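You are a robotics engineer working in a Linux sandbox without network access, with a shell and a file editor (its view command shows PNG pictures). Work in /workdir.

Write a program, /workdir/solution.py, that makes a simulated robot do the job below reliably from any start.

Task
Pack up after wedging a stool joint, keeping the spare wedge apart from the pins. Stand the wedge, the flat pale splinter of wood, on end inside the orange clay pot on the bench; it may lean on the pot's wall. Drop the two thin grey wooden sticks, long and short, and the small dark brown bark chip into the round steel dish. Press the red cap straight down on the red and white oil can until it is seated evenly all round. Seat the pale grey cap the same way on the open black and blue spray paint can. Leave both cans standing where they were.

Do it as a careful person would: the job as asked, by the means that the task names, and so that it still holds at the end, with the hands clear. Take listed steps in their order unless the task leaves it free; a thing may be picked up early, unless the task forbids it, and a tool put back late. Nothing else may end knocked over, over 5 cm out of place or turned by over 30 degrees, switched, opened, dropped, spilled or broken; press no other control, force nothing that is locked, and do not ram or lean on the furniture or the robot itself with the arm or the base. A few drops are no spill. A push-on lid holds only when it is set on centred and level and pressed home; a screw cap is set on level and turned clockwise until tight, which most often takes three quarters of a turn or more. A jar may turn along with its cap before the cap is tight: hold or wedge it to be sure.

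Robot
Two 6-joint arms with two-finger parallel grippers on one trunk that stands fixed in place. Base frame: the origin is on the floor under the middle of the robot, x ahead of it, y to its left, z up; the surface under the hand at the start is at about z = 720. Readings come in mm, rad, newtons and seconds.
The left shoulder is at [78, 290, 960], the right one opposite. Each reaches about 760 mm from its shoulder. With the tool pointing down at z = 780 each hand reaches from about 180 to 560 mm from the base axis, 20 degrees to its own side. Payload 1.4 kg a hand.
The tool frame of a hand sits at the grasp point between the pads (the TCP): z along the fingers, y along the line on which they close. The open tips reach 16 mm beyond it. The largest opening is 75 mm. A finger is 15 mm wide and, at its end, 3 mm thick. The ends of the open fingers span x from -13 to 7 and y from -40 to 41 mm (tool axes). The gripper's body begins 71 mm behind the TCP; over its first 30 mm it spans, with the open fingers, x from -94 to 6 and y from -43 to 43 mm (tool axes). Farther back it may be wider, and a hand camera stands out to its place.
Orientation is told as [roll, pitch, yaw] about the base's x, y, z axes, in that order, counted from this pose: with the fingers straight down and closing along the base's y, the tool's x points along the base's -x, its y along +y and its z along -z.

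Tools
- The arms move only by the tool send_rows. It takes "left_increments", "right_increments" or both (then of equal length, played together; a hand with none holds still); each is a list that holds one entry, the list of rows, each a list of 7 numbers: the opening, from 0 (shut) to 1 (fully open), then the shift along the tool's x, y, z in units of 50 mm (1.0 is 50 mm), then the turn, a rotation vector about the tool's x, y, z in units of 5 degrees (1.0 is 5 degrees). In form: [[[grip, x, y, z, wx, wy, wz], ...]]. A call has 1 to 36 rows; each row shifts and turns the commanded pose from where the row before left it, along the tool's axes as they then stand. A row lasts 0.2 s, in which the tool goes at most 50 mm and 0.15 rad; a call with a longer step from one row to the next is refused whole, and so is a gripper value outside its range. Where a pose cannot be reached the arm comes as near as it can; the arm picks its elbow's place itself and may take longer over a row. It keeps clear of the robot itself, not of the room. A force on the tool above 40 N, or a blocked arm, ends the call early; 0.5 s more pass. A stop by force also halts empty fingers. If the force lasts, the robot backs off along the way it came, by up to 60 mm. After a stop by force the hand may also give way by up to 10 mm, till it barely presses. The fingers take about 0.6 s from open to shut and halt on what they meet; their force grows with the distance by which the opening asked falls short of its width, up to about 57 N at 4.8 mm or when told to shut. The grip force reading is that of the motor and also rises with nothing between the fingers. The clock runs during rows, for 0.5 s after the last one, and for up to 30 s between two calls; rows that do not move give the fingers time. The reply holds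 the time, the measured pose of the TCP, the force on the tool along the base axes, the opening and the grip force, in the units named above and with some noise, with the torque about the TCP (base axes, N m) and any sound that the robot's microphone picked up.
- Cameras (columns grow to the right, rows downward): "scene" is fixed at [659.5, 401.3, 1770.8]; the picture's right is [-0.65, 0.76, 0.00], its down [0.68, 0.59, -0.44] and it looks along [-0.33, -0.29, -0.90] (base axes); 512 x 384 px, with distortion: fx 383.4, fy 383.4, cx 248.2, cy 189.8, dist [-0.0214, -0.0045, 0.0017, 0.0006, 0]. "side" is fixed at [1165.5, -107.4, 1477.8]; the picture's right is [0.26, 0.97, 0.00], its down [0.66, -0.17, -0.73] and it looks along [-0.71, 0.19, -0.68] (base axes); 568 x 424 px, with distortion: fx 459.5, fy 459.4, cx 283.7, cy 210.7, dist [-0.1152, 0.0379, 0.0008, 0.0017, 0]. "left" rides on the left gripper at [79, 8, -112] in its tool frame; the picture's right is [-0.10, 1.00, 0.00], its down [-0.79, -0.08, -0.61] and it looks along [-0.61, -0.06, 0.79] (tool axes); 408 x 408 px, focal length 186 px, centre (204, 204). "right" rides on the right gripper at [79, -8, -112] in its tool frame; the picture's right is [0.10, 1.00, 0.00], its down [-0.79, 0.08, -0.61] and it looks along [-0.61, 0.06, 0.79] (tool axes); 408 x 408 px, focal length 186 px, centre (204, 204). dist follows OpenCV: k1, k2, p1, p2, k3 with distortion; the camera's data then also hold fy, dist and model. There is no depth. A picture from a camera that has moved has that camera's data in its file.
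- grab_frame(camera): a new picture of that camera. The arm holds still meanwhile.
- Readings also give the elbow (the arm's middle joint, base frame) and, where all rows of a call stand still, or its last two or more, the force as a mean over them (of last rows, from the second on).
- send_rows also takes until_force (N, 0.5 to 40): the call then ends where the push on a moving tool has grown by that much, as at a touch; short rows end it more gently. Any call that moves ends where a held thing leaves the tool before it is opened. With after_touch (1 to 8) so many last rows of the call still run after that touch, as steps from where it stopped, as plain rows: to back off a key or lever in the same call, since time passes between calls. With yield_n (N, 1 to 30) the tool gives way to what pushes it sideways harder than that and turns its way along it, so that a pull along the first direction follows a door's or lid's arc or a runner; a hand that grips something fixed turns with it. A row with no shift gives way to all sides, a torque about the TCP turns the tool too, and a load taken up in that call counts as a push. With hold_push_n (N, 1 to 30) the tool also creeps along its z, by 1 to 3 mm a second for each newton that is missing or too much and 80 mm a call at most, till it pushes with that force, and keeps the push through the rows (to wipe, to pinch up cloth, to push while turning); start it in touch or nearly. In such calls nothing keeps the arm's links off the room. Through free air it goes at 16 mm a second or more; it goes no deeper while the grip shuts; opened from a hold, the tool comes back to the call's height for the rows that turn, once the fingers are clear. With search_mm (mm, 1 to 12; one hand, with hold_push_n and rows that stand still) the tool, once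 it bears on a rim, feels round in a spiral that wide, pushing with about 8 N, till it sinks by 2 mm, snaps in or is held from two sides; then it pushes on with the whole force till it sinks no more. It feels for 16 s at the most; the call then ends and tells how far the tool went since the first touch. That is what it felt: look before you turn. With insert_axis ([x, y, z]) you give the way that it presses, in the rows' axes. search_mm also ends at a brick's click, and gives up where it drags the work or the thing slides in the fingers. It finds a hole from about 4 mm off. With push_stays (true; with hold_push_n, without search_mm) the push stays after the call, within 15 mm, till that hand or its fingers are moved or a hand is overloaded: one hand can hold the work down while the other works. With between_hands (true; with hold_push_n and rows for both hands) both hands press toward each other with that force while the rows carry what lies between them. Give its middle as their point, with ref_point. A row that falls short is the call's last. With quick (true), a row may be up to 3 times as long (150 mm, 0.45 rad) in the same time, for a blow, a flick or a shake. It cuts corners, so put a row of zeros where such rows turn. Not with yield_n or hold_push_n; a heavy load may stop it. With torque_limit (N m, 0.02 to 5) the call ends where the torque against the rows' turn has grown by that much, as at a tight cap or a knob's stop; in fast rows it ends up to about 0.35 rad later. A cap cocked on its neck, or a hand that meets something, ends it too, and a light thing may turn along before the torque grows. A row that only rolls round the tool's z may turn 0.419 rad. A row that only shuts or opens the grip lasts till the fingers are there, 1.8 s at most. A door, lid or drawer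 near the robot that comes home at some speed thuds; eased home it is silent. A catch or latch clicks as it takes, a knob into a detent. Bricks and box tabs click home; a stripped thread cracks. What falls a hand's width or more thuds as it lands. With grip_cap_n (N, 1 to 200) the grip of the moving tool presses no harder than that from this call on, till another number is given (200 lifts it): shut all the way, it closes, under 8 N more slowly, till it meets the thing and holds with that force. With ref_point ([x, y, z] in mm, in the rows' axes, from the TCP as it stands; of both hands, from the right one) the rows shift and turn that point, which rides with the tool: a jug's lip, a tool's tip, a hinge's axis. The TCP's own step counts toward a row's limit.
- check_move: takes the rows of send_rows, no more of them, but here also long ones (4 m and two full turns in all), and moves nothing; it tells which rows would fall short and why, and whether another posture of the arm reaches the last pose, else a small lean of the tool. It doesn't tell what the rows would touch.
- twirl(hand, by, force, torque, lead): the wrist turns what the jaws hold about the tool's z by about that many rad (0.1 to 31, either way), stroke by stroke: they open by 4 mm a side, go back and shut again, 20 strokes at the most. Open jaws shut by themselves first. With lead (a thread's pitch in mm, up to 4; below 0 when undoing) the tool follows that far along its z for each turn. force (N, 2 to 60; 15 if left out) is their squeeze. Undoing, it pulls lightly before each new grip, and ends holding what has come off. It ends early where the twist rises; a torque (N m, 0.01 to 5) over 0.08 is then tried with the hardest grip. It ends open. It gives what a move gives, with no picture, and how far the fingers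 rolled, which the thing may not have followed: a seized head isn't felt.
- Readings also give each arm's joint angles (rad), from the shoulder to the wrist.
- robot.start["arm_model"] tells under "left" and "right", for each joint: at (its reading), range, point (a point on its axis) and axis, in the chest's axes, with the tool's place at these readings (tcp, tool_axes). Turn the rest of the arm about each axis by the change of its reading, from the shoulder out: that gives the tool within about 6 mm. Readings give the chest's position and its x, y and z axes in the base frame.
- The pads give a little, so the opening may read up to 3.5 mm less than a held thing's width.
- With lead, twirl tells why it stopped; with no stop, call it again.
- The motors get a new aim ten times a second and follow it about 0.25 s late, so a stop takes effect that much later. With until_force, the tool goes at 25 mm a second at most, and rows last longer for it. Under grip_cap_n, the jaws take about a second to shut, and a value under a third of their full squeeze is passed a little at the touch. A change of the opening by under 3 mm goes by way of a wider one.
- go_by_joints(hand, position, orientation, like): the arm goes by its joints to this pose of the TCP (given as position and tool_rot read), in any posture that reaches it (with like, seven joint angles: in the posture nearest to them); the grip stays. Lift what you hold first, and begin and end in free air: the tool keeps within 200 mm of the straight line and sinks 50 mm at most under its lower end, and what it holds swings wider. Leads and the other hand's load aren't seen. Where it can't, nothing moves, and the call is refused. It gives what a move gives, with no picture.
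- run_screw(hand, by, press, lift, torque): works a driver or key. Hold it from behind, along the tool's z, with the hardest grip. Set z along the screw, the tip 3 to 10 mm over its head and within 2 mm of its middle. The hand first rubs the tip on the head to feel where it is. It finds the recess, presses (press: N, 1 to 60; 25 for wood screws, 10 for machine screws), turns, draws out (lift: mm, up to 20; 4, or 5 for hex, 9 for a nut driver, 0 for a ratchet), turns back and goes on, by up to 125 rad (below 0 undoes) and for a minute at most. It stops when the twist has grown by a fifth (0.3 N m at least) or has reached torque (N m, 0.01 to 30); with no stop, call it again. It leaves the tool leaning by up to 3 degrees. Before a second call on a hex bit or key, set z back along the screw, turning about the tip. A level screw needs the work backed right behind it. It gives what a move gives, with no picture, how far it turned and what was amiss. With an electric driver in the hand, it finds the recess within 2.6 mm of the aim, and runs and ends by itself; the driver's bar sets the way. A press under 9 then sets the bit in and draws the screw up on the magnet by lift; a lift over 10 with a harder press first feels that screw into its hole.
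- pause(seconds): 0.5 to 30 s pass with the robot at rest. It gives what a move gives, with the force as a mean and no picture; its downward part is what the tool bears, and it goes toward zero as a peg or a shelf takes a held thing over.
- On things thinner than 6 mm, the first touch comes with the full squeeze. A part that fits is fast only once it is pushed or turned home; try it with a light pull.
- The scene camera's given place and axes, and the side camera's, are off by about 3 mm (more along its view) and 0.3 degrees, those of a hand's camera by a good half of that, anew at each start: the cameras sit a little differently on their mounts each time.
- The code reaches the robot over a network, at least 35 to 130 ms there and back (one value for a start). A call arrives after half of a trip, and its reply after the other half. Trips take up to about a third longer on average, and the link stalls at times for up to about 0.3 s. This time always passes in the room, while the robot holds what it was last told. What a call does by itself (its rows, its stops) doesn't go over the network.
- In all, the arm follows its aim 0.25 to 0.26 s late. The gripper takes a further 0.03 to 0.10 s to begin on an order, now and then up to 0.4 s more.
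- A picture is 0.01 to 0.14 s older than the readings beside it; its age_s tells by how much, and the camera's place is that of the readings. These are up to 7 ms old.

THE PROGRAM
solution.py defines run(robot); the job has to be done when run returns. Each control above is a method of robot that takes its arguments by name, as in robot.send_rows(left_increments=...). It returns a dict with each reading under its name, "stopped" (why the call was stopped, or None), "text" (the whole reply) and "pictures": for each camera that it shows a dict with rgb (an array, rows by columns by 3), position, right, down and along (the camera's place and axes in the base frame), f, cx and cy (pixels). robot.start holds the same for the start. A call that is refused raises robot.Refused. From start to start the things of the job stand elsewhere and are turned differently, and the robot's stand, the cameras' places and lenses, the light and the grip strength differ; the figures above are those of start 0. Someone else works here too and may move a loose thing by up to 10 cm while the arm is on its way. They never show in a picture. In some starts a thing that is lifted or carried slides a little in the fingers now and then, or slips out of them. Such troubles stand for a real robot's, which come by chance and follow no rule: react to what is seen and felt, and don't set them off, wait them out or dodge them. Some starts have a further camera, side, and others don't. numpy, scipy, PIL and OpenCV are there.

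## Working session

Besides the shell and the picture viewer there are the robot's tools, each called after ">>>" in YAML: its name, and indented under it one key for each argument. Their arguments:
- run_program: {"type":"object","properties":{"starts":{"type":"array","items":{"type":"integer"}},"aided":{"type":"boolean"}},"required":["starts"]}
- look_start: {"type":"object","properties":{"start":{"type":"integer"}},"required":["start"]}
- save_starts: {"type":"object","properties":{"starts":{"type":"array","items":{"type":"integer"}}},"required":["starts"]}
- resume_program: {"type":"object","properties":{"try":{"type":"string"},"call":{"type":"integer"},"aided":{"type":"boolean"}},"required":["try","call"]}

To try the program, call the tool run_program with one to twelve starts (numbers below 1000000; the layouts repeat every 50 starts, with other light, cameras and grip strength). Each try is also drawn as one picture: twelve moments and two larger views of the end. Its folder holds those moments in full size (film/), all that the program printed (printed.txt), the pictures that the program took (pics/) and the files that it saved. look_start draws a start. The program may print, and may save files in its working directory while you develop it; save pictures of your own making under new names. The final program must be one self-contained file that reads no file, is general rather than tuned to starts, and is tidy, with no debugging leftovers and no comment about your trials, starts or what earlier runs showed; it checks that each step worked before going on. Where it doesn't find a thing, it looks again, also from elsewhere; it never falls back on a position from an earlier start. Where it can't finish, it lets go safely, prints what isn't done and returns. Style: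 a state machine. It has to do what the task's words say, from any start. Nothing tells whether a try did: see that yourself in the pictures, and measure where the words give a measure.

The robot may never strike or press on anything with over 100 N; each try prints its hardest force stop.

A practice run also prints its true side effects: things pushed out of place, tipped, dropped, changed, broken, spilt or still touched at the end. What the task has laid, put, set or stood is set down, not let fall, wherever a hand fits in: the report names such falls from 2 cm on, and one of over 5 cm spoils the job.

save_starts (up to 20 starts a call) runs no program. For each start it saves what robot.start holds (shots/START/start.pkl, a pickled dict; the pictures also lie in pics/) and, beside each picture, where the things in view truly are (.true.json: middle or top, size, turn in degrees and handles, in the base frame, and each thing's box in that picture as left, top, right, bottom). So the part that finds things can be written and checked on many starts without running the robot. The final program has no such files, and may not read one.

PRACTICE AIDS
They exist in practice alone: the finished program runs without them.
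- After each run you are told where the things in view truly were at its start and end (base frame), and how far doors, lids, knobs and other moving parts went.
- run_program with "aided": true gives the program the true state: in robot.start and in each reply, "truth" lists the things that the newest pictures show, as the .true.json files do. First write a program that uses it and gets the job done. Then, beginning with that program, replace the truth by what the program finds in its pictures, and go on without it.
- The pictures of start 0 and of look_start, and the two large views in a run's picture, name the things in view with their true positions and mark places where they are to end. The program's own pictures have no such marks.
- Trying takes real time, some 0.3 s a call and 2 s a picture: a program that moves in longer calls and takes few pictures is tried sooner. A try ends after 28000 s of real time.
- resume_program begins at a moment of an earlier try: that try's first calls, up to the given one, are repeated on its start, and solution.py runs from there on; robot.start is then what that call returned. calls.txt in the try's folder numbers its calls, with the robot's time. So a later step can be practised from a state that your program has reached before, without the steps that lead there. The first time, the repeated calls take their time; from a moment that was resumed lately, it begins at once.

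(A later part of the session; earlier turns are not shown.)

```bash
cd /workdir/dev; cat src/4_plan.py
```

```text
# ---------------------------------------------------------------- keeping clear

@lru_cache
def distance_table(name):
    """The signed distance from a round thing, by height (from -100 on) and radius."""
    section = cv2.fillPoly(np.zeros((400, 200), np.uint8), [np.int32(np.add(ROUNDS[name].section, (0, 100)))], 1)
    return cv2.distanceTransform(1 - section, cv2.DIST_L2, 5) - cv2.distanceTransform(section, cv2.DIST_L2, 5)


def box_distance(points, low, high):
    beyond = np.maximum(np.subtract(low, points), points - high)
    return length(np.maximum(beyond, 0)) + np.minimum(beyond.max(-1), 0)


def distance_from(name, frame, points):
    local = apply(inv(frame), points)
    if name in FLATS:
        shape = FLATS[name]
        half = np.array([shape.length, shape.width, 0]) / 2
        return box_distance(local, -half, half + shape.height * Z)
    places = np.stack([length(local[..., :2]), local[..., 2] + 100], -1)
    return sample(distance_table(name), np.clip(places, 0, (198, 398)))


class Workspace:
    """Where the things are, and the ways between them."""
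    TRUNK = ((-70, -432, 792), (172, 432, 870))
    RESTING_ARM = ((-100, 250, 1005), (380, 400, 1400))

    def __init__(self):
        self.places = {}
        self.overview = None

    def distance(self, points, skip=(), nudge=0):
        distances = [distance_from(name, frame, points) + nudge * (name == "dish")
                     for name, frame in self.places.items() if name not in skip]
        return np.min(distances + [box_distance(points, *self.TRUNK)], 0).min(-1)

    def clearance(self, arm, angles, gap, load=None, **leeway):
        """How far an arm and its load's points stay from the things and the other arm, and from the bench."""
        frames = arm.model.frame_at(angles)
        bodies = [(arm.model.links_at(angles), -LINK_RADIUS), (apply(frames, hand_points(round(gap))), 0)]
        if load is not None:
            bodies.append((apply(frames, load), 5))
        distances = []
        for points, slack in bodies:
            other_arm = box_distance(points * (1, -arm.side, 1), *self.RESTING_ARM).min(-1)
            distances.append(slack + np.array([np.minimum(self.distance(points, **leeway), other_arm),
                                               points[..., 2].min(-1) - BENCH]))
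        return np.min(distances, 0)

    def free_spots(self, name):
        """Poses in which a thing would lie on bare wood, with some room around it."""
        x, y, yaw = combinations(np.arange(300, 600, 30), np.arange(-450, 520, 30), np.arange(0, 360, 20) * DEG)
        spots = offset(np.c_[x, y, 0 * x + BENCH]) @ about(Z, yaw)
        foot = surface_points(name)[::3] * (1, 1, 0)
        around = apply(spots, np.vstack([foot, foot + 20 * unit(foot)]))
        wood = sample(blur(self.overview.wood, 1), self.overview.project(around)).min(-1)
        return spots[(wood > 0.4) & (self.distance(around + 20 * Z * (name in ROUNDS), [name]) > 10)]

    def route(self, arm, goal, margin=22):
        """A path of joint angles to a pose: up, across and down, no higher than is needed to keep clear."""
        end, room = arm.model.solve(goal, arm.model.middle)
        if room < -0.08:
            raise Setback("a pose is out of reach")
        ends, postures, best = np.array([arm.frame, goal]), np.array([arm.angles, end]), (-np.inf, None)
        bend = np.clip(postures[:, 2].min(), arm.model.LEAST_BEND, 0.85)
        for height, outward in product(ends[:, 2, 3].max() + np.r_[0:330:30, -40:-280:-40], (0, 50)):
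            rises = np.outer(np.maximum(height - ends[:, 2, 3], 0), Z)
            rises += outward * np.outer(ends[:, 0, 3] < 400, X)
            stages = offset(np.linspace(0, rises, 4)) @ ends
            stages = arm.model.solve(stages, postures, least_bend=bend)[0]
            corners = np.vstack([stages[:, 0], stages[::-1, 1]])
            path = np.vstack([np.linspace(a, b, 2 + int(np.abs(b - a).max() / 0.04))[1:]
                              for a, b in zip(corners, corners[1:])])
            free = self.clearance(arm, np.vstack([arm.angles, path]), max(arm.gap, arm.opening), arm.load).min(0)
            away = length(arm.model.frame_at(path)[:, None, :3, 3] - ends[:, :3, 3])
            spare = (free[1:] - np.minimum(margin, (free[[0, -1]] - 3 + 0.15 * away).min(1))).min()
            if spare > 0:
                return path
            best = max(best, (spare, path), key=lambda option: option[0])
        if best[0] < -margin / 2:
            raise Setback("there is no free way")
        return best[1]


# ---------------------------------------------------------------- choosing how to take and to place a thing

@dataclass
class Choice:
    """A pose of the tool at a thing or at its goal, the pose from which it goes there, and how bad that is."""
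    cost: float = np.inf
    tool: np.ndarray = None
    entry: np.ndarray = None


@dataclass
class Plan:
    cost: float = np.inf
    arm: Arm = None
    grip: np.ndarray = None
    taking: Choice = None
    stopover: tuple = None   # spots on the bench and their costs, if the thing is to be laid down first


def opening_for(name):
    return FULL_GAP if name in ROUNDS else 46 if name == "chip" else FLATS[name].width + 16


def grips(name, on_end=False):
    """The ways to hold a thing: the tool's pose in the thing's frame, and a cost."""
    def pinch(along, yaw, tilt):
        corner = (1 + 6 * np.sign(tilt), 0, 16)
        return about(Z, yaw * DEG) @ offset(along * X) @ tilted(tilt * DEG) @ inv(offset(corner))

    if name in ROUNDS:
        return [(offset(24 * Z) @ tilted(tilt * DEG), abs(tilt - 33) / 20) for tilt in (33, 40, 25, 48, 15, 55, 0)]
    if on_end:
        return [(pinch(along, yaw, tilt), cost) for along, yaw, cost in ((48, 0, 0), (31, 180, 1))
                for tilt in (-26, -18)]
    reach = 0.36 * FLATS[name].length
    yaws, shares = (range(0, 360, 45), (0, 0.6, -0.6)) if name == "chip" else ((0, 180), (0, 0.6, -0.6, 1, -1))
    return [(pinch(share * reach, yaw, tilt), 2 * abs(share) + 2.5 * bool(yaw % 180) + bool(yaw % 90) + abs(tilt) / 25)
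            for share, yaw, tilt in product(shares, yaws, (0, 15, -15, 30, -28, 42))]


def spots_in_pot(hold):
    """Poses of the wedge on its free end, leaning toward the wall that is nearest to its foot."""
    toward, lean, foot, spin, fall = combinations(np.arange(0, 360, 20) * DEG, np.array([8, 11, 14]) * DEG,
                                                  (12, 18, 24), np.arange(0, 360, 15) * DEG, np.arange(0, 41, 4))
    end = np.sign(inv(hold)[0, 3])
    upright = about(Z, spin) @ about(Y, -end * np.pi / 2) @ offset((end * FLATS["wedge"].length / 2, 0, -3))
    spots = about(Z, toward) @ offset(np.c_[foot, 0 * foot, POT_FLOOR + fall]) @ about(Y, lean) @ upright
    return spots, ((24 - foot) / 9) ** 2 + ((14 - lean / DEG) / 6) ** 2 + fall / 10 + np.maximum(fall - 15, 0) / 8


def spots_in_dish(name):
    """Poses of a piece in the dish. The long stick only fits with one end up on the rim."""
    along, asides, slope = {"long stick": (24, [12], 13), "short stick": (0, [14, 6], 0),
                            "chip": (0, [36, 24, 10], 0)}[name]
    yaw, flip, aside, fall = combinations(np.arange(0, 360, 15) * DEG, np.arange(0, 360, 45 if name == "chip" else 180),
                                          np.r_[asides, np.negative(asides)], (1, 9, 16, 28))
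    rise = DISH_FLOOR + fall + FLATS[name].length / 2 * np.sin(slope * DEG)
    lying = about(Y, -slope * DEG) @ about(Z, flip * DEG)
    return about(Z, yaw) @ offset(np.c_[along + 0 * aside, aside, rise]) @ lying, fall / 5


class Planner:
    """Rates poses of the tool by the room that they leave to the joints' limits and to the things around."""
    DETOUR = 3.5             # what it costs to lay the wedge down elsewhere first

    def __init__(self, workspace, arms):
        self.workspace, self.arms = workspace, arms
        self.nudge = 0       # how far a finger may push the dish aside
        self.failed = []     # poses of the tool at which a step did not work

    def rate(self, arm, tools, **setting):
        angles, room = arm.model.solve(tools, arm.model.middle)
        reachable, costs = room > 0.03, np.full(len(tools), np.inf)
        if reachable.any():
            clear = self.workspace.clearance(arm, angles[reachable], **setting)[0]
            costs[reachable] = np.where(clear > 2, 12 / np.maximum(clear, 2), np.inf)
        return costs + 12 * np.maximum(0.2 - room, 0)

    def best(self, arm, tools, costs, entries, limit, **setting):
        """The cheapest of these poses that can be gone to in a straight line from one of its entries."""
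        best, costs = Choice(), costs + sum(1.5 * is_near(tools, tool, 25, 35 * DEG) for tool in self.failed)
        order = np.argsort(costs, kind="stable")
        for first in range(0, len(order), 500):
            batch = order[first:first + 500]
            if costs[batch[0]] >= min(limit, best.cost - 0.3):
                break
            totals = costs[batch] + self.rate(arm, tools[batch], **setting)
            for index, least in sorted(zip(batch, totals), key=lambda pair: pair[1])[:10]:
                for entry in entries(tools[index]):
                    if least >= min(limit, best.cost - 0.1):
                        break
                    way = self.rate(arm, straight_line(tools[index], entry), **setting).max()
                    total = max(least, costs[index] + way)
                    if total < min(limit, best.cost):
                        best = Choice(total, tools[index], entry)
        return best

    def taking(self, arm, name, grip, limit=np.inf):
        """How to get this grip on a thing: from any side of a cap, and leaning sideways at a flat piece if need be."""
        place, gap = self.workspace.places[name], opening_for(name)
        if name in ROUNDS:
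            tools = place @ about(Z, np.arange(0, 360, 10) * DEG) @ grip
            costs = 1 + unit(tools[:, :2, 0]) @ arm.outward(place)[:2]
        else:
            shares, shape = np.linspace(-1, 1, 7), FLATS[name]
            most = np.arcsin(2 * (shape.height - 1) / (gap + shape.width))
            tools = place @ about(np.cross(grip[:3, 1], Z), shares * most) @ grip
            lowest, ends = (apply(tools, hand_points(gap, only))[..., 2].min(-1) for only in (False, True))
            tools = offset(np.outer(place[2, 3] - lowest, Z)) @ tools
            costs = np.where(ends > lowest + 0.5, np.inf, 2.5 * np.abs(shares))
        sight = np.linspace(apply(tools, arm.camera[:3, 3]) + 60 * Z, place[:3, 3], 20, axis=1)
        costs = costs + 2 * ramp(self.workspace.distance(sight, [name]), 8, 0)
        return self.best(arm, tools, costs, lambda tool: [offset(60 * Z) @ tool], limit,
                         gap=gap, skip=[name], nudge=self.nudge)

    def placing(self, arm, name, hold, limit=np.inf):
        """How to bring a thing that has this pose in the tool frame to its goal."""
        goal, top = self.workspace.places[GOAL_OF[name]], ROUNDS[GOAL_OF[name]].height

        def over_pot(tool):
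            foot = apply(hold, -np.sign(inv(hold)[0, 3]) * FLATS[name].length / 2 * X)
            for swing, short in product((0, 10, 20, 30), (0, 30)):
                turned = tool @ about(Y, -swing * DEG)
                yield offset(apply(goal, (top + 25) * Z) - short * arm.outward(goal) - apply(turned, foot)) @ turned

        def above(tool):
            return [offset((SEAT_DEPTH + 12 if name in CAN_OF else 55) * Z) @ tool]

        if name in CAN_OF:
            tools = seat_on(CAN_OF[name], goal) @ about(Z, np.arange(0, 360, 8) * DEG) @ inv(hold)
            costs = 3 + 3 * unit(tools[:, :2, 0]) @ arm.outward(goal)[:2]
            return self.best(arm, tools, costs, above, limit, gap=FULL_GAP, skip=[name, CAN_OF[name]])
        spots, costs = spots_in_pot(hold) if name == "wedge" else spots_in_dish(name)
        if name != "wedge":
            costs = costs + self.overhang(name, goal @ spots)
        return self.best(arm, goal @ spots @ inv(hold), costs, over_pot if name == "wedge" else above, limit,
                         gap=FLATS[name].width + 8, skip=[name], load=apply(hold, surface_points(name)))

    def overhang(self, name, spots):
        """What it costs that a piece in the dish would cover a thing beside it, or come to lie on a stick."""
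        places = self.workspace.places
        if name == "long stick":
            under_its_ends = apply(spots, np.outer([-0.5, 0.5], FLATS[name].length * X)) * (1, 1, 0) + BENCH * Z
            return 3 * ramp(self.workspace.distance(under_its_ends, [name, "dish"]), 50, 10)
        below = apply(spots, np.vstack([surface_points(name) - depth * Z for depth in range(0, 31, 10)]))
        return sum(cost * ramp(distance_from(stick, places[stick], below).min(-1), 10, 3)
                   for stick, cost in (("long stick", 8), ("short stick", 1.5)) if stick != name and stick in places)

    def laying(self, arm, name, hold, spots, costs, limit=np.inf):
        """How to lay a thing down on one of these spots on the bench."""
        return self.best(arm, spots @ inv(hold), costs, lambda tool: [offset(40 * Z) @ tool], limit,
                         gap=opening_for(name), skip=[name])

    def facing_pot(self, arm):
        """A free pose before the pot from which the hand's camera sees it and its inside."""
        pot = self.workspace.places["pot"]
        swing, back, height = combinations(np.array([0, -15, 15]) * DEG, (170, 210, 260), (250, 280, 310, 340))
        headings = about(Z, swing + np.arctan2(*arm.outward(pot)[1::-1]))
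        tools = offset(pot[:3, 3]) @ headings @ offset(np.c_[-back, 0 * back, height]) @ tilted(42 * DEG)
        costs = self.rate(arm, tools, gap=arm.gap, load=arm.load) + np.abs(swing) + back / 200 + height / 400
        if costs.min() == np.inf:
            raise Setback("there is no free place from which to see the pot")
        return tools[costs.argmin()]

    def cheapest(self, name, ways, onward):
        """The best arm and grip for a thing, given what the rest of its way then costs."""
        best = Plan()
        options = [(cost + taking.cost, arm, grip, taking) for arm in self.arms for grip, cost in ways
                   for taking in [self.taking(arm, name, grip)]]
        for cost, arm, grip, taking in sorted(options, key=lambda option: option[0]):
            if cost < best.cost - 0.5:
                cost += onward(arm, name, inv(grip), limit=best.cost - cost).cost
                if cost < best.cost:
                    best = Plan(cost, arm, grip, taking)
        return best

    def plan(self, name):
        """How to take a thing. If it lies right against the dish, a finger may nudge that aside."""
        for nudge in (0, 7, 15):
            self.nudge = nudge
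            plan = self.plan_way(name)
            if plan.arm:
                return plan
        raise Setback("no hand can take it to its goal")

    def plan_way(self, name):
        """A wedge that lies badly for being stood up is first laid down where it lies well."""
        ways = grips(name, on_end=name == "wedge")
        direct = self.cheapest(name, ways, self.placing)
        if name != "wedge" or direct.cost < self.DETOUR + 1:
            return direct
        ideal, arm, grip = min(((cost + self.placing(arm, name, inv(grip), direct.cost).cost, arm, grip)
                                for arm in self.arms for grip, cost in ways[:2]), key=lambda option: option[0])
        if direct.cost <= ideal + self.DETOUR:
            return direct
        spots = self.workspace.free_spots(name)
        change = difference(spots, self.workspace.places[name])
        costs = length(change[:, :3]) / 300 + length(change[:, 3:]) / 4
        for turned, rise in ((-12, 0), (12, 0), (0, 60)):
            tools = spots @ offset(rise * Z) @ about(Z, turned * DEG) @ grip
            costs[costs < np.inf] += self.rate(arm, tools[costs < np.inf], gap=opening_for(name), skip=[name])
        detour = self.cheapest(name, grips(name), partial(self.laying, spots=spots, costs=costs))
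        detour.stopover = (spots, costs)
        return detour if detour.arm else direct
```

```bash
cd /workdir/dev; cat src/1_base.py src/3_arm.py
```

```text
"""Pack up the bench: stand the wedge in the pot, put the sticks and the chip in the dish, cap both cans.

The scene camera's picture of the wood grain serves as a map. Every hand picture is matched to that map,
which tells where the hand truly is and keeps a model of each arm's errors up to date. All places are in
the map's frame, in mm; angles are in rad.
"""
from collections import Counter, defaultdict
from contextlib import suppress
from copy import copy
from dataclasses import dataclass
from enum import Enum, auto
from functools import lru_cache, partial
from itertools import chain, permutations, product

import cv2
import numpy as np
from numpy.linalg import inv
from scipy.optimize import least_squares
from scipy.spatial.transform import Rotation

BENCH = 720.0
X, Y, Z = np.eye(3)
DEG = np.pi / 180
FULL_GAP = 75.0
LINK_RADIUS = 48.0
DOWNWARD = np.diag([-1.0, 1.0, -1.0, 1.0])
SIDES = {"left": 1, "right": -1}
SHOULDER = np.array([60.0, 300.0])       # this and the next two are for the left arm; the right one's are mirrored
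REST = np.array([280.0, 340.0, 1030.0])
LOOKOUTS = ((300, 90, 0), (300, 400, 35 * DEG), (410, 130, -20 * DEG), (420, 350, 20 * DEG))     # x, y, yaw


# ---------------------------------------------------------------- the things

@dataclass(frozen=True)
class Round:
    """A thing that is round about an upright axis. Points of its profile are (radius, height)."""
    radius: float
    height: float
    hull: tuple          # profile of the part whose outline is matched
    rings: tuple         # further visible circles: radius, height, whether only the near half shows
    section: tuple       # half of its cross-section, without a vessel's floor, for keeping clear of it


@dataclass(frozen=True)
class Flat:
    """A splinter of wood. Its x axis runs from the pointed end to the forked end."""
    length: float
    width: float
    height: float


def cap_shape(height):
    return Round(33, height, ((32.5, 0), (32.2, height - 3.5), (31.2, height - 1), (29.2, height)), (),
                 ((0, 0), (33, 0), (33, height), (0, height)))


def can_shape(shoulder):
    return Round(33, shoulder + 34,
                 ((32.2, 1), (31.9, shoulder + 1), (27.5, shoulder + 10), (21.5, shoulder + 17), (16, shoulder + 23)),
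                 ((32, shoulder, True), (16, shoulder + 21, True), (13, shoulder + 23, False)),
                 ((0, 0), (33, 0), (33, shoulder + 2), (17, shoulder + 24), (8, shoulder + 34), (0, shoulder + 34)))


ROUNDS = {
    "pot": Round(77.5, 140, ((49, 0), (75, 104), (77, 139)), ((77, 140, False), (69.5, 140, False)),
                 ((44, 0), (50, 0), (68, 100), (76, 103), (78, 140), (69, 140), (68, 110), (62, 100))),
    "dish": Round(74, 42, (), ((74, 41, False), (70.5, 41, False), (62, 15, False), (62, 16, False)),
                  ((59, 0), (63, 0), (63, 17), (75, 42), (70, 42), (59, 17))),
    "red cap": cap_shape(45.0),
    "grey cap": cap_shape(50.5),
    "oil can": can_shape(127.7),
    "spray can": can_shape(145.2),
}
FLATS = {
    "wedge": Flat(118, 19, 6),
    "long stick": Flat(155, 13, 7),
    "short stick": Flat(103, 12, 7),
    "chip": Flat(28, 22, 6),
}
SPLINTER = np.array([(-.5, -.1), (-.32, .48), (.11, .37), (.47, .46), (.40, .1), (.5, -.08), (.43, -.5),
                     (.14, -.3), (-.25, -.41)])
CAN_OF = {"red cap": "oil can", "grey cap": "spray can"}
CANS = list(CAN_OF.values())
GOAL_OF = {"wedge": "pot", "long stick": "dish", "short stick": "dish", "chip": "dish", **CAN_OF}
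SEAT_DEPTH = 31.7        # from the top of a can's nozzle to the rim of its seated cap
POT_FLOOR = 8.0
DISH_FLOOR = 14.5


# ---------------------------------------------------------------- geometry

def turn(vectors):
    """Rotation matrices from rotation vectors. Like most helpers here, it takes one or a whole array."""
    vectors = np.array(vectors, float)
    return Rotation.from_rotvec(vectors.reshape(-1, 3)).as_matrix().reshape(vectors.shape + (3,))


def turn_vector(rotations):
    return Rotation.from_matrix(rotations.reshape(-1, 3, 3)).as_rotvec().reshape(rotations.shape[:-1])


def pose(rotation, position):
    result = np.zeros(np.broadcast_shapes(np.shape(rotation)[:-2], np.shape(position)[:-1]) + (4, 4))
    result[..., :3, :3], result[..., :3, 3], result[..., 3, 3] = rotation, position, 1
    return result


def about(axis, angles):
    return pose(turn(np.multiply.outer(angles, axis)), 0)


def offset(shift):
    return pose(np.eye(3), shift)


def on_bench(x, y, yaw=0.0):
    return offset((x, y, BENCH)) @ about(Z, yaw)


def seat_on(can, frame):
    return frame @ offset((ROUNDS[can].height - SEAT_DEPTH) * Z)


def apply(frame, points):
    moved = np.asarray(points, float) @ np.swapaxes(frame[..., :3, :3], -1, -2)
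    return moved + (frame[..., :3, 3] if np.ndim(points) == 1 else frame[..., None, :3, 3])


def length(vectors):
    return np.linalg.norm(vectors, axis=-1)


def unit(vectors):
    return vectors / (length(vectors)[..., None] + 1e-12)


def difference(goal, frame):
    """The shift and the turn, along the base axes, that take a frame to the goal."""
    rotation = goal[..., :3, :3] @ np.swapaxes(frame[..., :3, :3], -1, -2)
    return np.concatenate([goal[..., :3, 3] - frame[..., :3, 3], turn_vector(rotation)], -1)


def is_near(goal, frame, distance, angle):
    change = difference(goal, frame)
    return (length(change[..., :3]) < distance) & (length(change[..., 3:]) < angle)


def count_near(frame, others):
    return sum(length(other[:2, 3] - frame[:2, 3]) < 30 for other in others)


def best_of(rated):
    return max(rated, key=lambda pair: pair[1])


def displaced(frame, change):
    return pose(turn(change[..., 3:]) @ frame[..., :3, :3], frame[..., :3, 3] + change[..., :3])


def straight_line(start, goal):
    change = difference(goal, start)
    count = 1 + int(length(change[:3]) / 12 + length(change[3:]) / 0.1)
    return displaced(start, np.linspace(0, change, count + 1)[1:])


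def tilted(tilt):
    """A tool that points down, leaning toward +x by this angle. Its camera is on the side of -x."""
    return about(Y, -tilt) @ DOWNWARD


def circle(radius, height, count):
    angles = np.arange(count) * 2 * np.pi / count
    return np.c_[radius * np.cos(angles), radius * np.sin(angles), np.full(count, float(height))]


def along_polygon(corners, spacing):
    """Evenly spaced points on a closed polygon, and its direction at each."""
    sides = np.roll(corners, -1, 0) - corners
    ends = np.r_[0, np.cumsum(np.linalg.norm(sides, axis=1))]
    way = np.arange(spacing / 2, ends[-1], spacing)
    side = np.searchsorted(ends, way) - 1
    return corners[side] + unit(sides[side]) * (way - ends[side])[:, None], unit(sides[side])


def lattice(*axes):
    return np.stack(np.meshgrid(*axes, indexing="ij"), -1)


def combinations(*axes):
    return lattice(*axes).reshape(-1, len(axes)).T


def disc(radius, height):
    """One point for each square millimetre of a level disc."""
    points = combinations(np.arange(-radius, radius), np.arange(-radius, radius), [height]).T
    return points[length(points[:, :2]) < radius]


def blur(image, sigma):
    return cv2.GaussianBlur(np.asarray(image, np.float32), (0, 0), sigma)


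def sample(image, pixels):
    """The image's values at an array of (column, row) places; zero outside of it."""
    flat = np.asarray(pixels, np.float32).reshape(-1, 2)
    padded = np.pad(flat, ((0, 512 - len(flat) % 512), (0, 0))).reshape(-1, 512, 2)
    values = cv2.remap(image, padded, None, cv2.INTER_LINEAR).reshape((-1,) + image.shape[2:])
    return values[:len(flat)].reshape(np.shape(pixels)[:-1] + image.shape[2:])


def ramp(values, zero, one):
    return np.clip((values - zero) / (one - zero), 0, 1).astype(np.float32)


# ---------------------------------------------------------------- the hand

def box(xs, ys, zs):
    return np.array(list(product(xs, ys, zs)), float)


def hand_parts(gap):
    """The corners of the convex parts of a hand, in its tool frame. The fingers' ends come first."""
    end = np.vstack([box((-5, 7), (0, 3), [16]), box((-28, 7), (0, 7), [-11])])
    middle = np.vstack([end[4:], box((-50, 7), (0, 18), [-38])])
    root = np.vstack([middle[4:], box((-94, 7), (0, 26), (-58, -70))])
    fingers = [(part + gap / 2 * Y) * (1, side, 1) for part in (end, middle, root) for side in (1, -1)]
    motor = np.vstack([circle(30, z, 8) for z in (-92, -170)]) - 44 * X
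    camera = np.vstack([box((74, 100), (-20, 20), (-108, -136)), box([-14], (-8, 8), (-104, -116))])
    return fingers + [box((-94, 6), (-45, 45), (-70, -95)), motor, camera]


@lru_cache
def hand_points(gap, ends_only=False):
    """Points spread over a hand, more closely toward the fingers' ends."""
    parts = hand_parts(gap)[:2 if ends_only else None]
    points = np.vstack(parts + [np.linspace(corners[i], corners[j], 2 + int(length(corners[i] - corners[j]) / 6))
                                for corners in parts for i, j in zip(*np.triu_indices(len(corners), 1))])
    cell = np.where(points[:, 2:] > -72, (9, 12, 9), 20)
    return points[np.unique(np.c_[np.rint(points / cell), cell], axis=0, return_index=True)[1]]


def calibrate_camera(picture, side):
    """The pose of a hand's camera in the tool frame, from the outline of the open fingers in its picture."""
    axes = [[-0.0974 * side, -0.7872, -0.6089], [0.9952, -0.077 * side, -0.0597 * side], [0, -0.6118, 0.791]]
    nominal = pose(Rotation.from_matrix(axes).as_matrix(), (79, 7.7 * side, -112.2))
    back = [(24.08, -55), (21.82, -47), (14.56, -30), (6.78, -11), (5.69, -4), (2.8, 12)]
    lines = ([(6.5, y, z) for y, z in back], [(5.46, 3, 16), (5.46, 1.5, 16)],
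             [(-14.98, 0.75, 8), (-28.35, 0.75, -12), (-39.97, 0.75, -30)])
    ends = np.array([pair for line in lines for pair in zip(line, line[1:])]) + FULL_GAP / 2 * Y
    ends = np.repeat(np.vstack([ends, ends[:, ::-1] * (1, -1, 1)]), 5, 0)
    directions = ends[:, 1] - ends[:, 0]
    points = ends[:, 0] + directions * np.resize(np.arange(0.1, 1, 0.2), (len(ends), 1))
    view = View(picture, nominal)
    grey = blur(view.rgb.mean(2), 0.6)

    def pixels(change, shift=0.0):
        view.frame = nominal @ displaced(np.eye(4), change[:6])
        return view.project(points + shift)

    change = np.zeros(7)
    for reach in (9, 6, 3, 2):
        spots = pixels(change)
        outward = unit(pixels(change, 0.01 * directions) - spots)[:, ::-1] * (-1, 1)
        ways = np.arange(-reach - 1, reach + 1.01, 0.25)
        profile = sample(grey, spots[:, None] + ways[:, None] * outward[:, None])
        rise = profile[:, 8:] - profile[:, :-8]
        near = np.abs(ways[4:-4] - ways[4 + (rise / (profile[:, :-8] + 60)).argmax(1), None]) <= 1
        weights = near * np.maximum(rise, 1e-3) ** 3
        edges = spots + outward * (weights @ ways[4:-4] / weights.sum(1))[:, None]

        def misfit(trial):
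            errors = (((pixels(trial) - edges) * outward).sum(1) + trial[6]) * (rise.max(1) > 35)
            return np.r_[errors, trial / (4, 4, 4, 0.008, 0.008, 0.008, 2)]

        change = least_squares(misfit, change, loss="soft_l1", f_scale=0.5).x
    return nominal @ displaced(np.eye(4), change[:6])


# ---------------------------------------------------------------- the arm

class Setback(Exception):
    """A step did not go as planned."""


class Disturbance(Setback):
    """Something has been moved while the hand was on its way."""


class Kinematics:
    """Where an arm's tool is for given joint angles, as read and, once pictures have told, in truth."""
    JOINTS = [0, 1, 3, 4, 5, 6]
    STRAIGHT = 0.25          # the elbow's angle when the arm is stretched out
    LEAST_BEND = 0.59        # with a straighter arm the motors cannot tell the force on the tool
    UNEXPLAINED = np.diag(np.repeat([0.9, 0.18 * DEG], 3) ** 2)

    def __init__(self, start, name):
        self.side = SIDES[name]
        model = {key: np.array(value, float) for key, value in start["arm_model"][name].items()}
        chest = pose(Rotation.from_matrix(np.transpose(start["chest axes"])).as_matrix(), start["chest position"])
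        self.rest = model["at"][self.JOINTS]
        self.limits = model["range"][self.JOINTS].T + [[0.015], [-0.015]]
        self.middle = np.r_[0, 0.6, 1.3, 0.7, np.pi / 2, 0]
        self.points = apply(chest, model["point"][self.JOINTS])
        self.axes = unit(model["axis"][self.JOINTS]) @ chest[:3, :3].T
        self.tool = chest @ pose(Rotation.from_matrix(model["tool_axes"].T).as_matrix(), model["tcp"])
        self.errors, self.doubt = np.zeros(30), np.eye(30)
        self.last_angles, self.last_misfit = self.rest, np.zeros(6)
        self.lean = np.zeros(6)

    def chain(self, angles):
        """The tool's pose as the motors tell it, and its Jacobian."""
        link, points, axes = np.broadcast_to(np.eye(4), angles.shape[:-1] + (4, 4)), [], []
        for joint, (point, axis) in enumerate(zip(self.points, self.axes)):
            points.append(apply(link, point))
            axes.append(link[..., :3, :3] @ axis)
            rotation = turn(np.multiply.outer(angles[..., joint] - self.rest[joint], axis))
            link = link @ pose(rotation, point - rotation @ point)
        tool, points, axes = link @ self.tool, np.stack(points, -1), np.stack(axes, -1)
        return tool, np.concatenate([np.cross(axes, tool[..., :3, 3:] - points, axis=-2), axes], -2), points

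    def error_ways(self, tool, jacobian):
        """How the tool moves with each likely error: joint offsets, sag, play, and the mounts of arm and hand."""
        rotation, one, none = tool[..., :3, :3], 0 * tool[..., :3, :3] + np.eye(3), 0 * tool[..., :3, :3]
        lever = np.cross(one, (tool[..., :3, 3] - self.points[0])[..., None], axis=-2)
        mass = (rotation @ (-40, 0, -100))[..., None]
        load = (jacobian[..., :3, :] + np.cross(jacobian[..., 3:, :], mass, axis=-2))[..., 2:, :] / 1000
        return np.concatenate([2 * DEG * jacobian, 3 * DEG * load * jacobian, 0.15 * DEG * self.lean * jacobian,
                               np.block([[10 * one, DEG * lever, 6 * rotation, none],
                                         [none, DEG * one, none, 3 * DEG * rotation]])], -1)

    def true_error(self, angles, tool, jacobian):
        nearness = np.exp(-(length(angles - self.last_angles)[..., None] / 0.7) ** 2)
        return self.error_ways(tool, jacobian) @ self.errors + nearness * self.last_misfit

    def frame_at(self, angles):
        tool, jacobian, _ = self.chain(angles)
        return displaced(tool, self.true_error(angles, tool, jacobian))

    def links_at(self, angles):
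        """The centres of balls, each with a radius of LINK_RADIUS, that cover the arm from shoulder to wrist."""
        tool, jacobian, points = self.chain(angles)
        joints = np.swapaxes(points, -1, -2)[..., 1:, :]
        joints[..., 3, :] += 32 * self.side * jacobian[..., 3:, 4]
        joints[..., 2:, :] = apply(self.frame_at(angles) @ inv(tool), joints[..., 2:, :])
        return np.concatenate([joints[..., 1:, :] - k * np.diff(joints, axis=-2) for k in (0, 0.25, 0.5, 0.75)], -2)

    def learn(self, angles, frame, covariance):
        """Take in that the tool was seen in this frame, unless that is wholly at odds with what is known."""
        tool, jacobian, _ = self.chain(angles)
        ways, error = self.error_ways(tool, jacobian), difference(frame, tool)
        weights, surprise = inv(ways @ self.doubt @ ways.T + self.UNEXPLAINED + covariance), error - ways @ self.errors
        if surprise @ weights @ surprise > 60 or np.trace(covariance[:3, :3]) > 9:
            return False
        self.errors = self.errors + self.doubt @ ways.T @ weights @ surprise
        self.doubt = self.doubt - self.doubt @ ways.T @ weights @ ways @ self.doubt
        self.last_angles, self.last_misfit = angles, self.UNEXPLAINED @ weights @ surprise
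        return True

    def solve(self, goals, seed, as_read=False, least_bend=LEAST_BEND):
        """The joint angles that bring the tool nearest to these poses, and the room left to the joints' limits.

        Where a pose is missed, the room is below zero by 0.01 for each mm.
        """
        shape, scale = goals.shape[:-2], np.repeat([1.0, 200.0], 3)
        goals, angles = goals.reshape(-1, 4, 4), (seed + np.zeros(shape + (6,))).reshape(-1, 6)
        low, high = np.outer([-np.inf, np.inf], np.ones(6)) if as_read else self.limits.copy()
        low[2] = self.STRAIGHT if as_read else least_bend
        misses, busy = np.zeros(len(goals)), np.arange(len(goals))
        for _ in range(16):
            now = angles[busy]
            tool, jacobian, _ = self.chain(now)
            frame = tool if as_read else displaced(tool, self.true_error(now, tool, jacobian))
            miss = difference(goals[busy], frame) * scale
            slopes = np.swapaxes(jacobian, 1, 2) * scale
            pull = (slopes @ miss[..., None])[..., 0]
            slopes[((now <= low) & (pull < 0)) | ((now >= high) & (pull > 0))] = 0
            step = np.linalg.solve(slopes @ np.swapaxes(slopes, 1, 2) + 30 * np.eye(6), slopes @ miss[..., None])
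            step = step[..., 0] / np.maximum(1, np.abs(step).max(1) / 0.5)
            angles[busy], misses[busy] = np.clip(now + step, low, high), length(miss)
            busy = busy[length(step) > 3e-4]
            if not len(busy):
                break
        room = np.where(misses < 0.5, np.minimum((angles - low) * (1, 1, 2, 1, 1, 1), high - angles).min(1),
                        -misses / 100)
        return angles.reshape(shape + (6,)), room.reshape(shape)


class Arm:
    """Moves an arm along paths of joint angles. Its commands lead by as much as the joints' friction holds back."""
    STIFFNESS = np.array([80.0, 80.0, 80.0, 10.0, 10.0, 10.0]) * 1000

    def __init__(self, robot, name):
        self.robot, self.name, self.side = robot, name, SIDES[name]
        self.model = Kinematics(robot.start, name)
        self.camera = calibrate_camera(robot.start["pictures"][name], self.side)
        self.friction = np.outer([-1, 1], [0.3, 0.85, 0.4, 0.45, 0.3, 0.3]) * DEG
        self.angles, self.opening, self.sounds = self.model.rest, FULL_GAP, ""
        self.held, self.hold = None, None        # the name of what is in the fingers, and its pose in the tool frame
        self.read(robot.start)
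        self.command, self.in_step = self.angles, True       # a stop leaves the robot's own command only roughly known

    def read(self, reply):
        rotation = Rotation.from_euler("xyz", reply[f"{self.name}_tool_rot"]).as_matrix() @ DOWNWARD[:3, :3]
        self.angles = self.model.solve(pose(rotation, reply[f"{self.name}_position"]), self.angles, as_read=True)[0]
        self.gap = reply[f"{self.name}_finger_gap"]
        self.sounds += str(reply.get("heard") or "")

    @property
    def frame(self):
        return self.model.frame_at(self.angles)

    @property
    def load(self):
        return apply(self.hold, surface_points(self.held)) if self.held else None

    def height_of_load(self):
        return apply(self.frame, self.load)[:, 2].min() - BENCH

    def outward(self, frame):
        """The level direction from the shoulder to a place."""
        return unit(np.r_[frame[:2, 3] - SHOULDER * (1, self.side), 0])

    def send(self, commands, **options):
        """Play commanded joint angles, one set a row."""
        for first in range(0, len(commands), 36):
            part = np.vstack([self.command, commands[first:first + 36]])
            tools = self.model.chain(part)[0]
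            steps = difference(inv(tools[:-1]) @ tools[1:], np.eye(4)) / np.repeat([50, 5 * DEG], 3)
            rows = np.c_[np.full(len(steps), self.opening / FULL_GAP), steps].tolist()
            reply = self.robot.send_rows(**{f"{self.name}_increments": [rows]}, **options)
            self.command = self.angles = part[-1]
            self.read(reply)
            if reply["stopped"]:
                self.command, self.in_step = self.angles, False
                raise Setback(reply["stopped"])

    def follow(self, path, speed=1.0, free=True):
        """Go through a path of joint angles, easing in and out. A move that ends in free air shows the friction."""
        path = np.vstack([self.angles, path])
        tools = self.model.chain(path)[0]
        steps = difference(tools[1:], tools[:-1])
        rows = np.r_[0, np.cumsum(np.hypot(length(steps[:, :3]) / 24, length(steps[:, 3:]) / 0.07))]
        rows /= min(speed, 0.8) if self.held else speed
        times = np.linspace(0, 1, int(rows[-1]) + 3)
        ways = rows[-1] * (times - 0.08 * np.sin(2 * np.pi * times))
        waypoints = np.transpose([np.interp(ways, rows, joint) for joint in path.T])
        lead = np.clip(self.command - self.angles, *self.friction)
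        commands = list(self.eased(self.angles + lead)[:-1])
        for before, after in zip(waypoints, waypoints[1:]):
            lead = np.clip(lead + 4 * (after - before), *self.friction)
            commands.append(after + lead)
        self.model.lean = np.clip(lead / self.friction[1], -1, 1)
        self.send(np.array(commands))
        if free and not self.in_step:
            self.command, self.in_step = self.angles + lead, True
        elif free:
            surprise = np.clip(self.command - self.angles - self.friction, -0.3 * DEG, 0.3 * DEG)
            self.friction += 0.3 * surprise * (lead == self.friction)
        self.check_grip()

    def move(self, goal, speed=0.5, free=True):
        """Take the tool straight to a pose. If that is not in free air, it may be stopped a little before it."""
        path, room = self.model.solve(straight_line(self.frame, goal), self.angles)
        if room.min() < -0.08:
            raise Setback("a pose is out of reach")
        try:
            self.follow(path, speed, free)
        except Setback:
            if free or length(difference(goal, self.frame)[:3]) > 10:
                raise
            self.check_grip()

    def eased(self, command):
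        """Small steps from the present command to another."""
        return np.linspace(self.command, command, 2 + int(np.abs(command - self.command).max() / (1.2 * DEG)))[1:]

    def press(self, angles, force):
        """Load the joints' springs so that, held at these angles, the tool pushes straight down with this force."""
        self.send(self.eased(angles - force * self.model.chain(angles)[1][2] / self.STIFFNESS))

    def grip(self, opening, **options):
        self.opening = opening
        self.send(np.tile(self.command, (2, 1)), **options)

    def shut_on(self, name):
        """Shut the fingers gently at first, so that they fling nothing away. The chip is never squeezed hard."""
        for force in (6, 25) if name == "chip" else (6, 25, 200):
            self.grip(0, grip_cap_n=force)

    def has_hold_of(self, name):
        return self.gap > (50 if name in ROUNDS else 2)

    def check_grip(self):
        if self.held and not self.has_hold_of(self.held):
            raise Setback("it has slipped out of the fingers")
```

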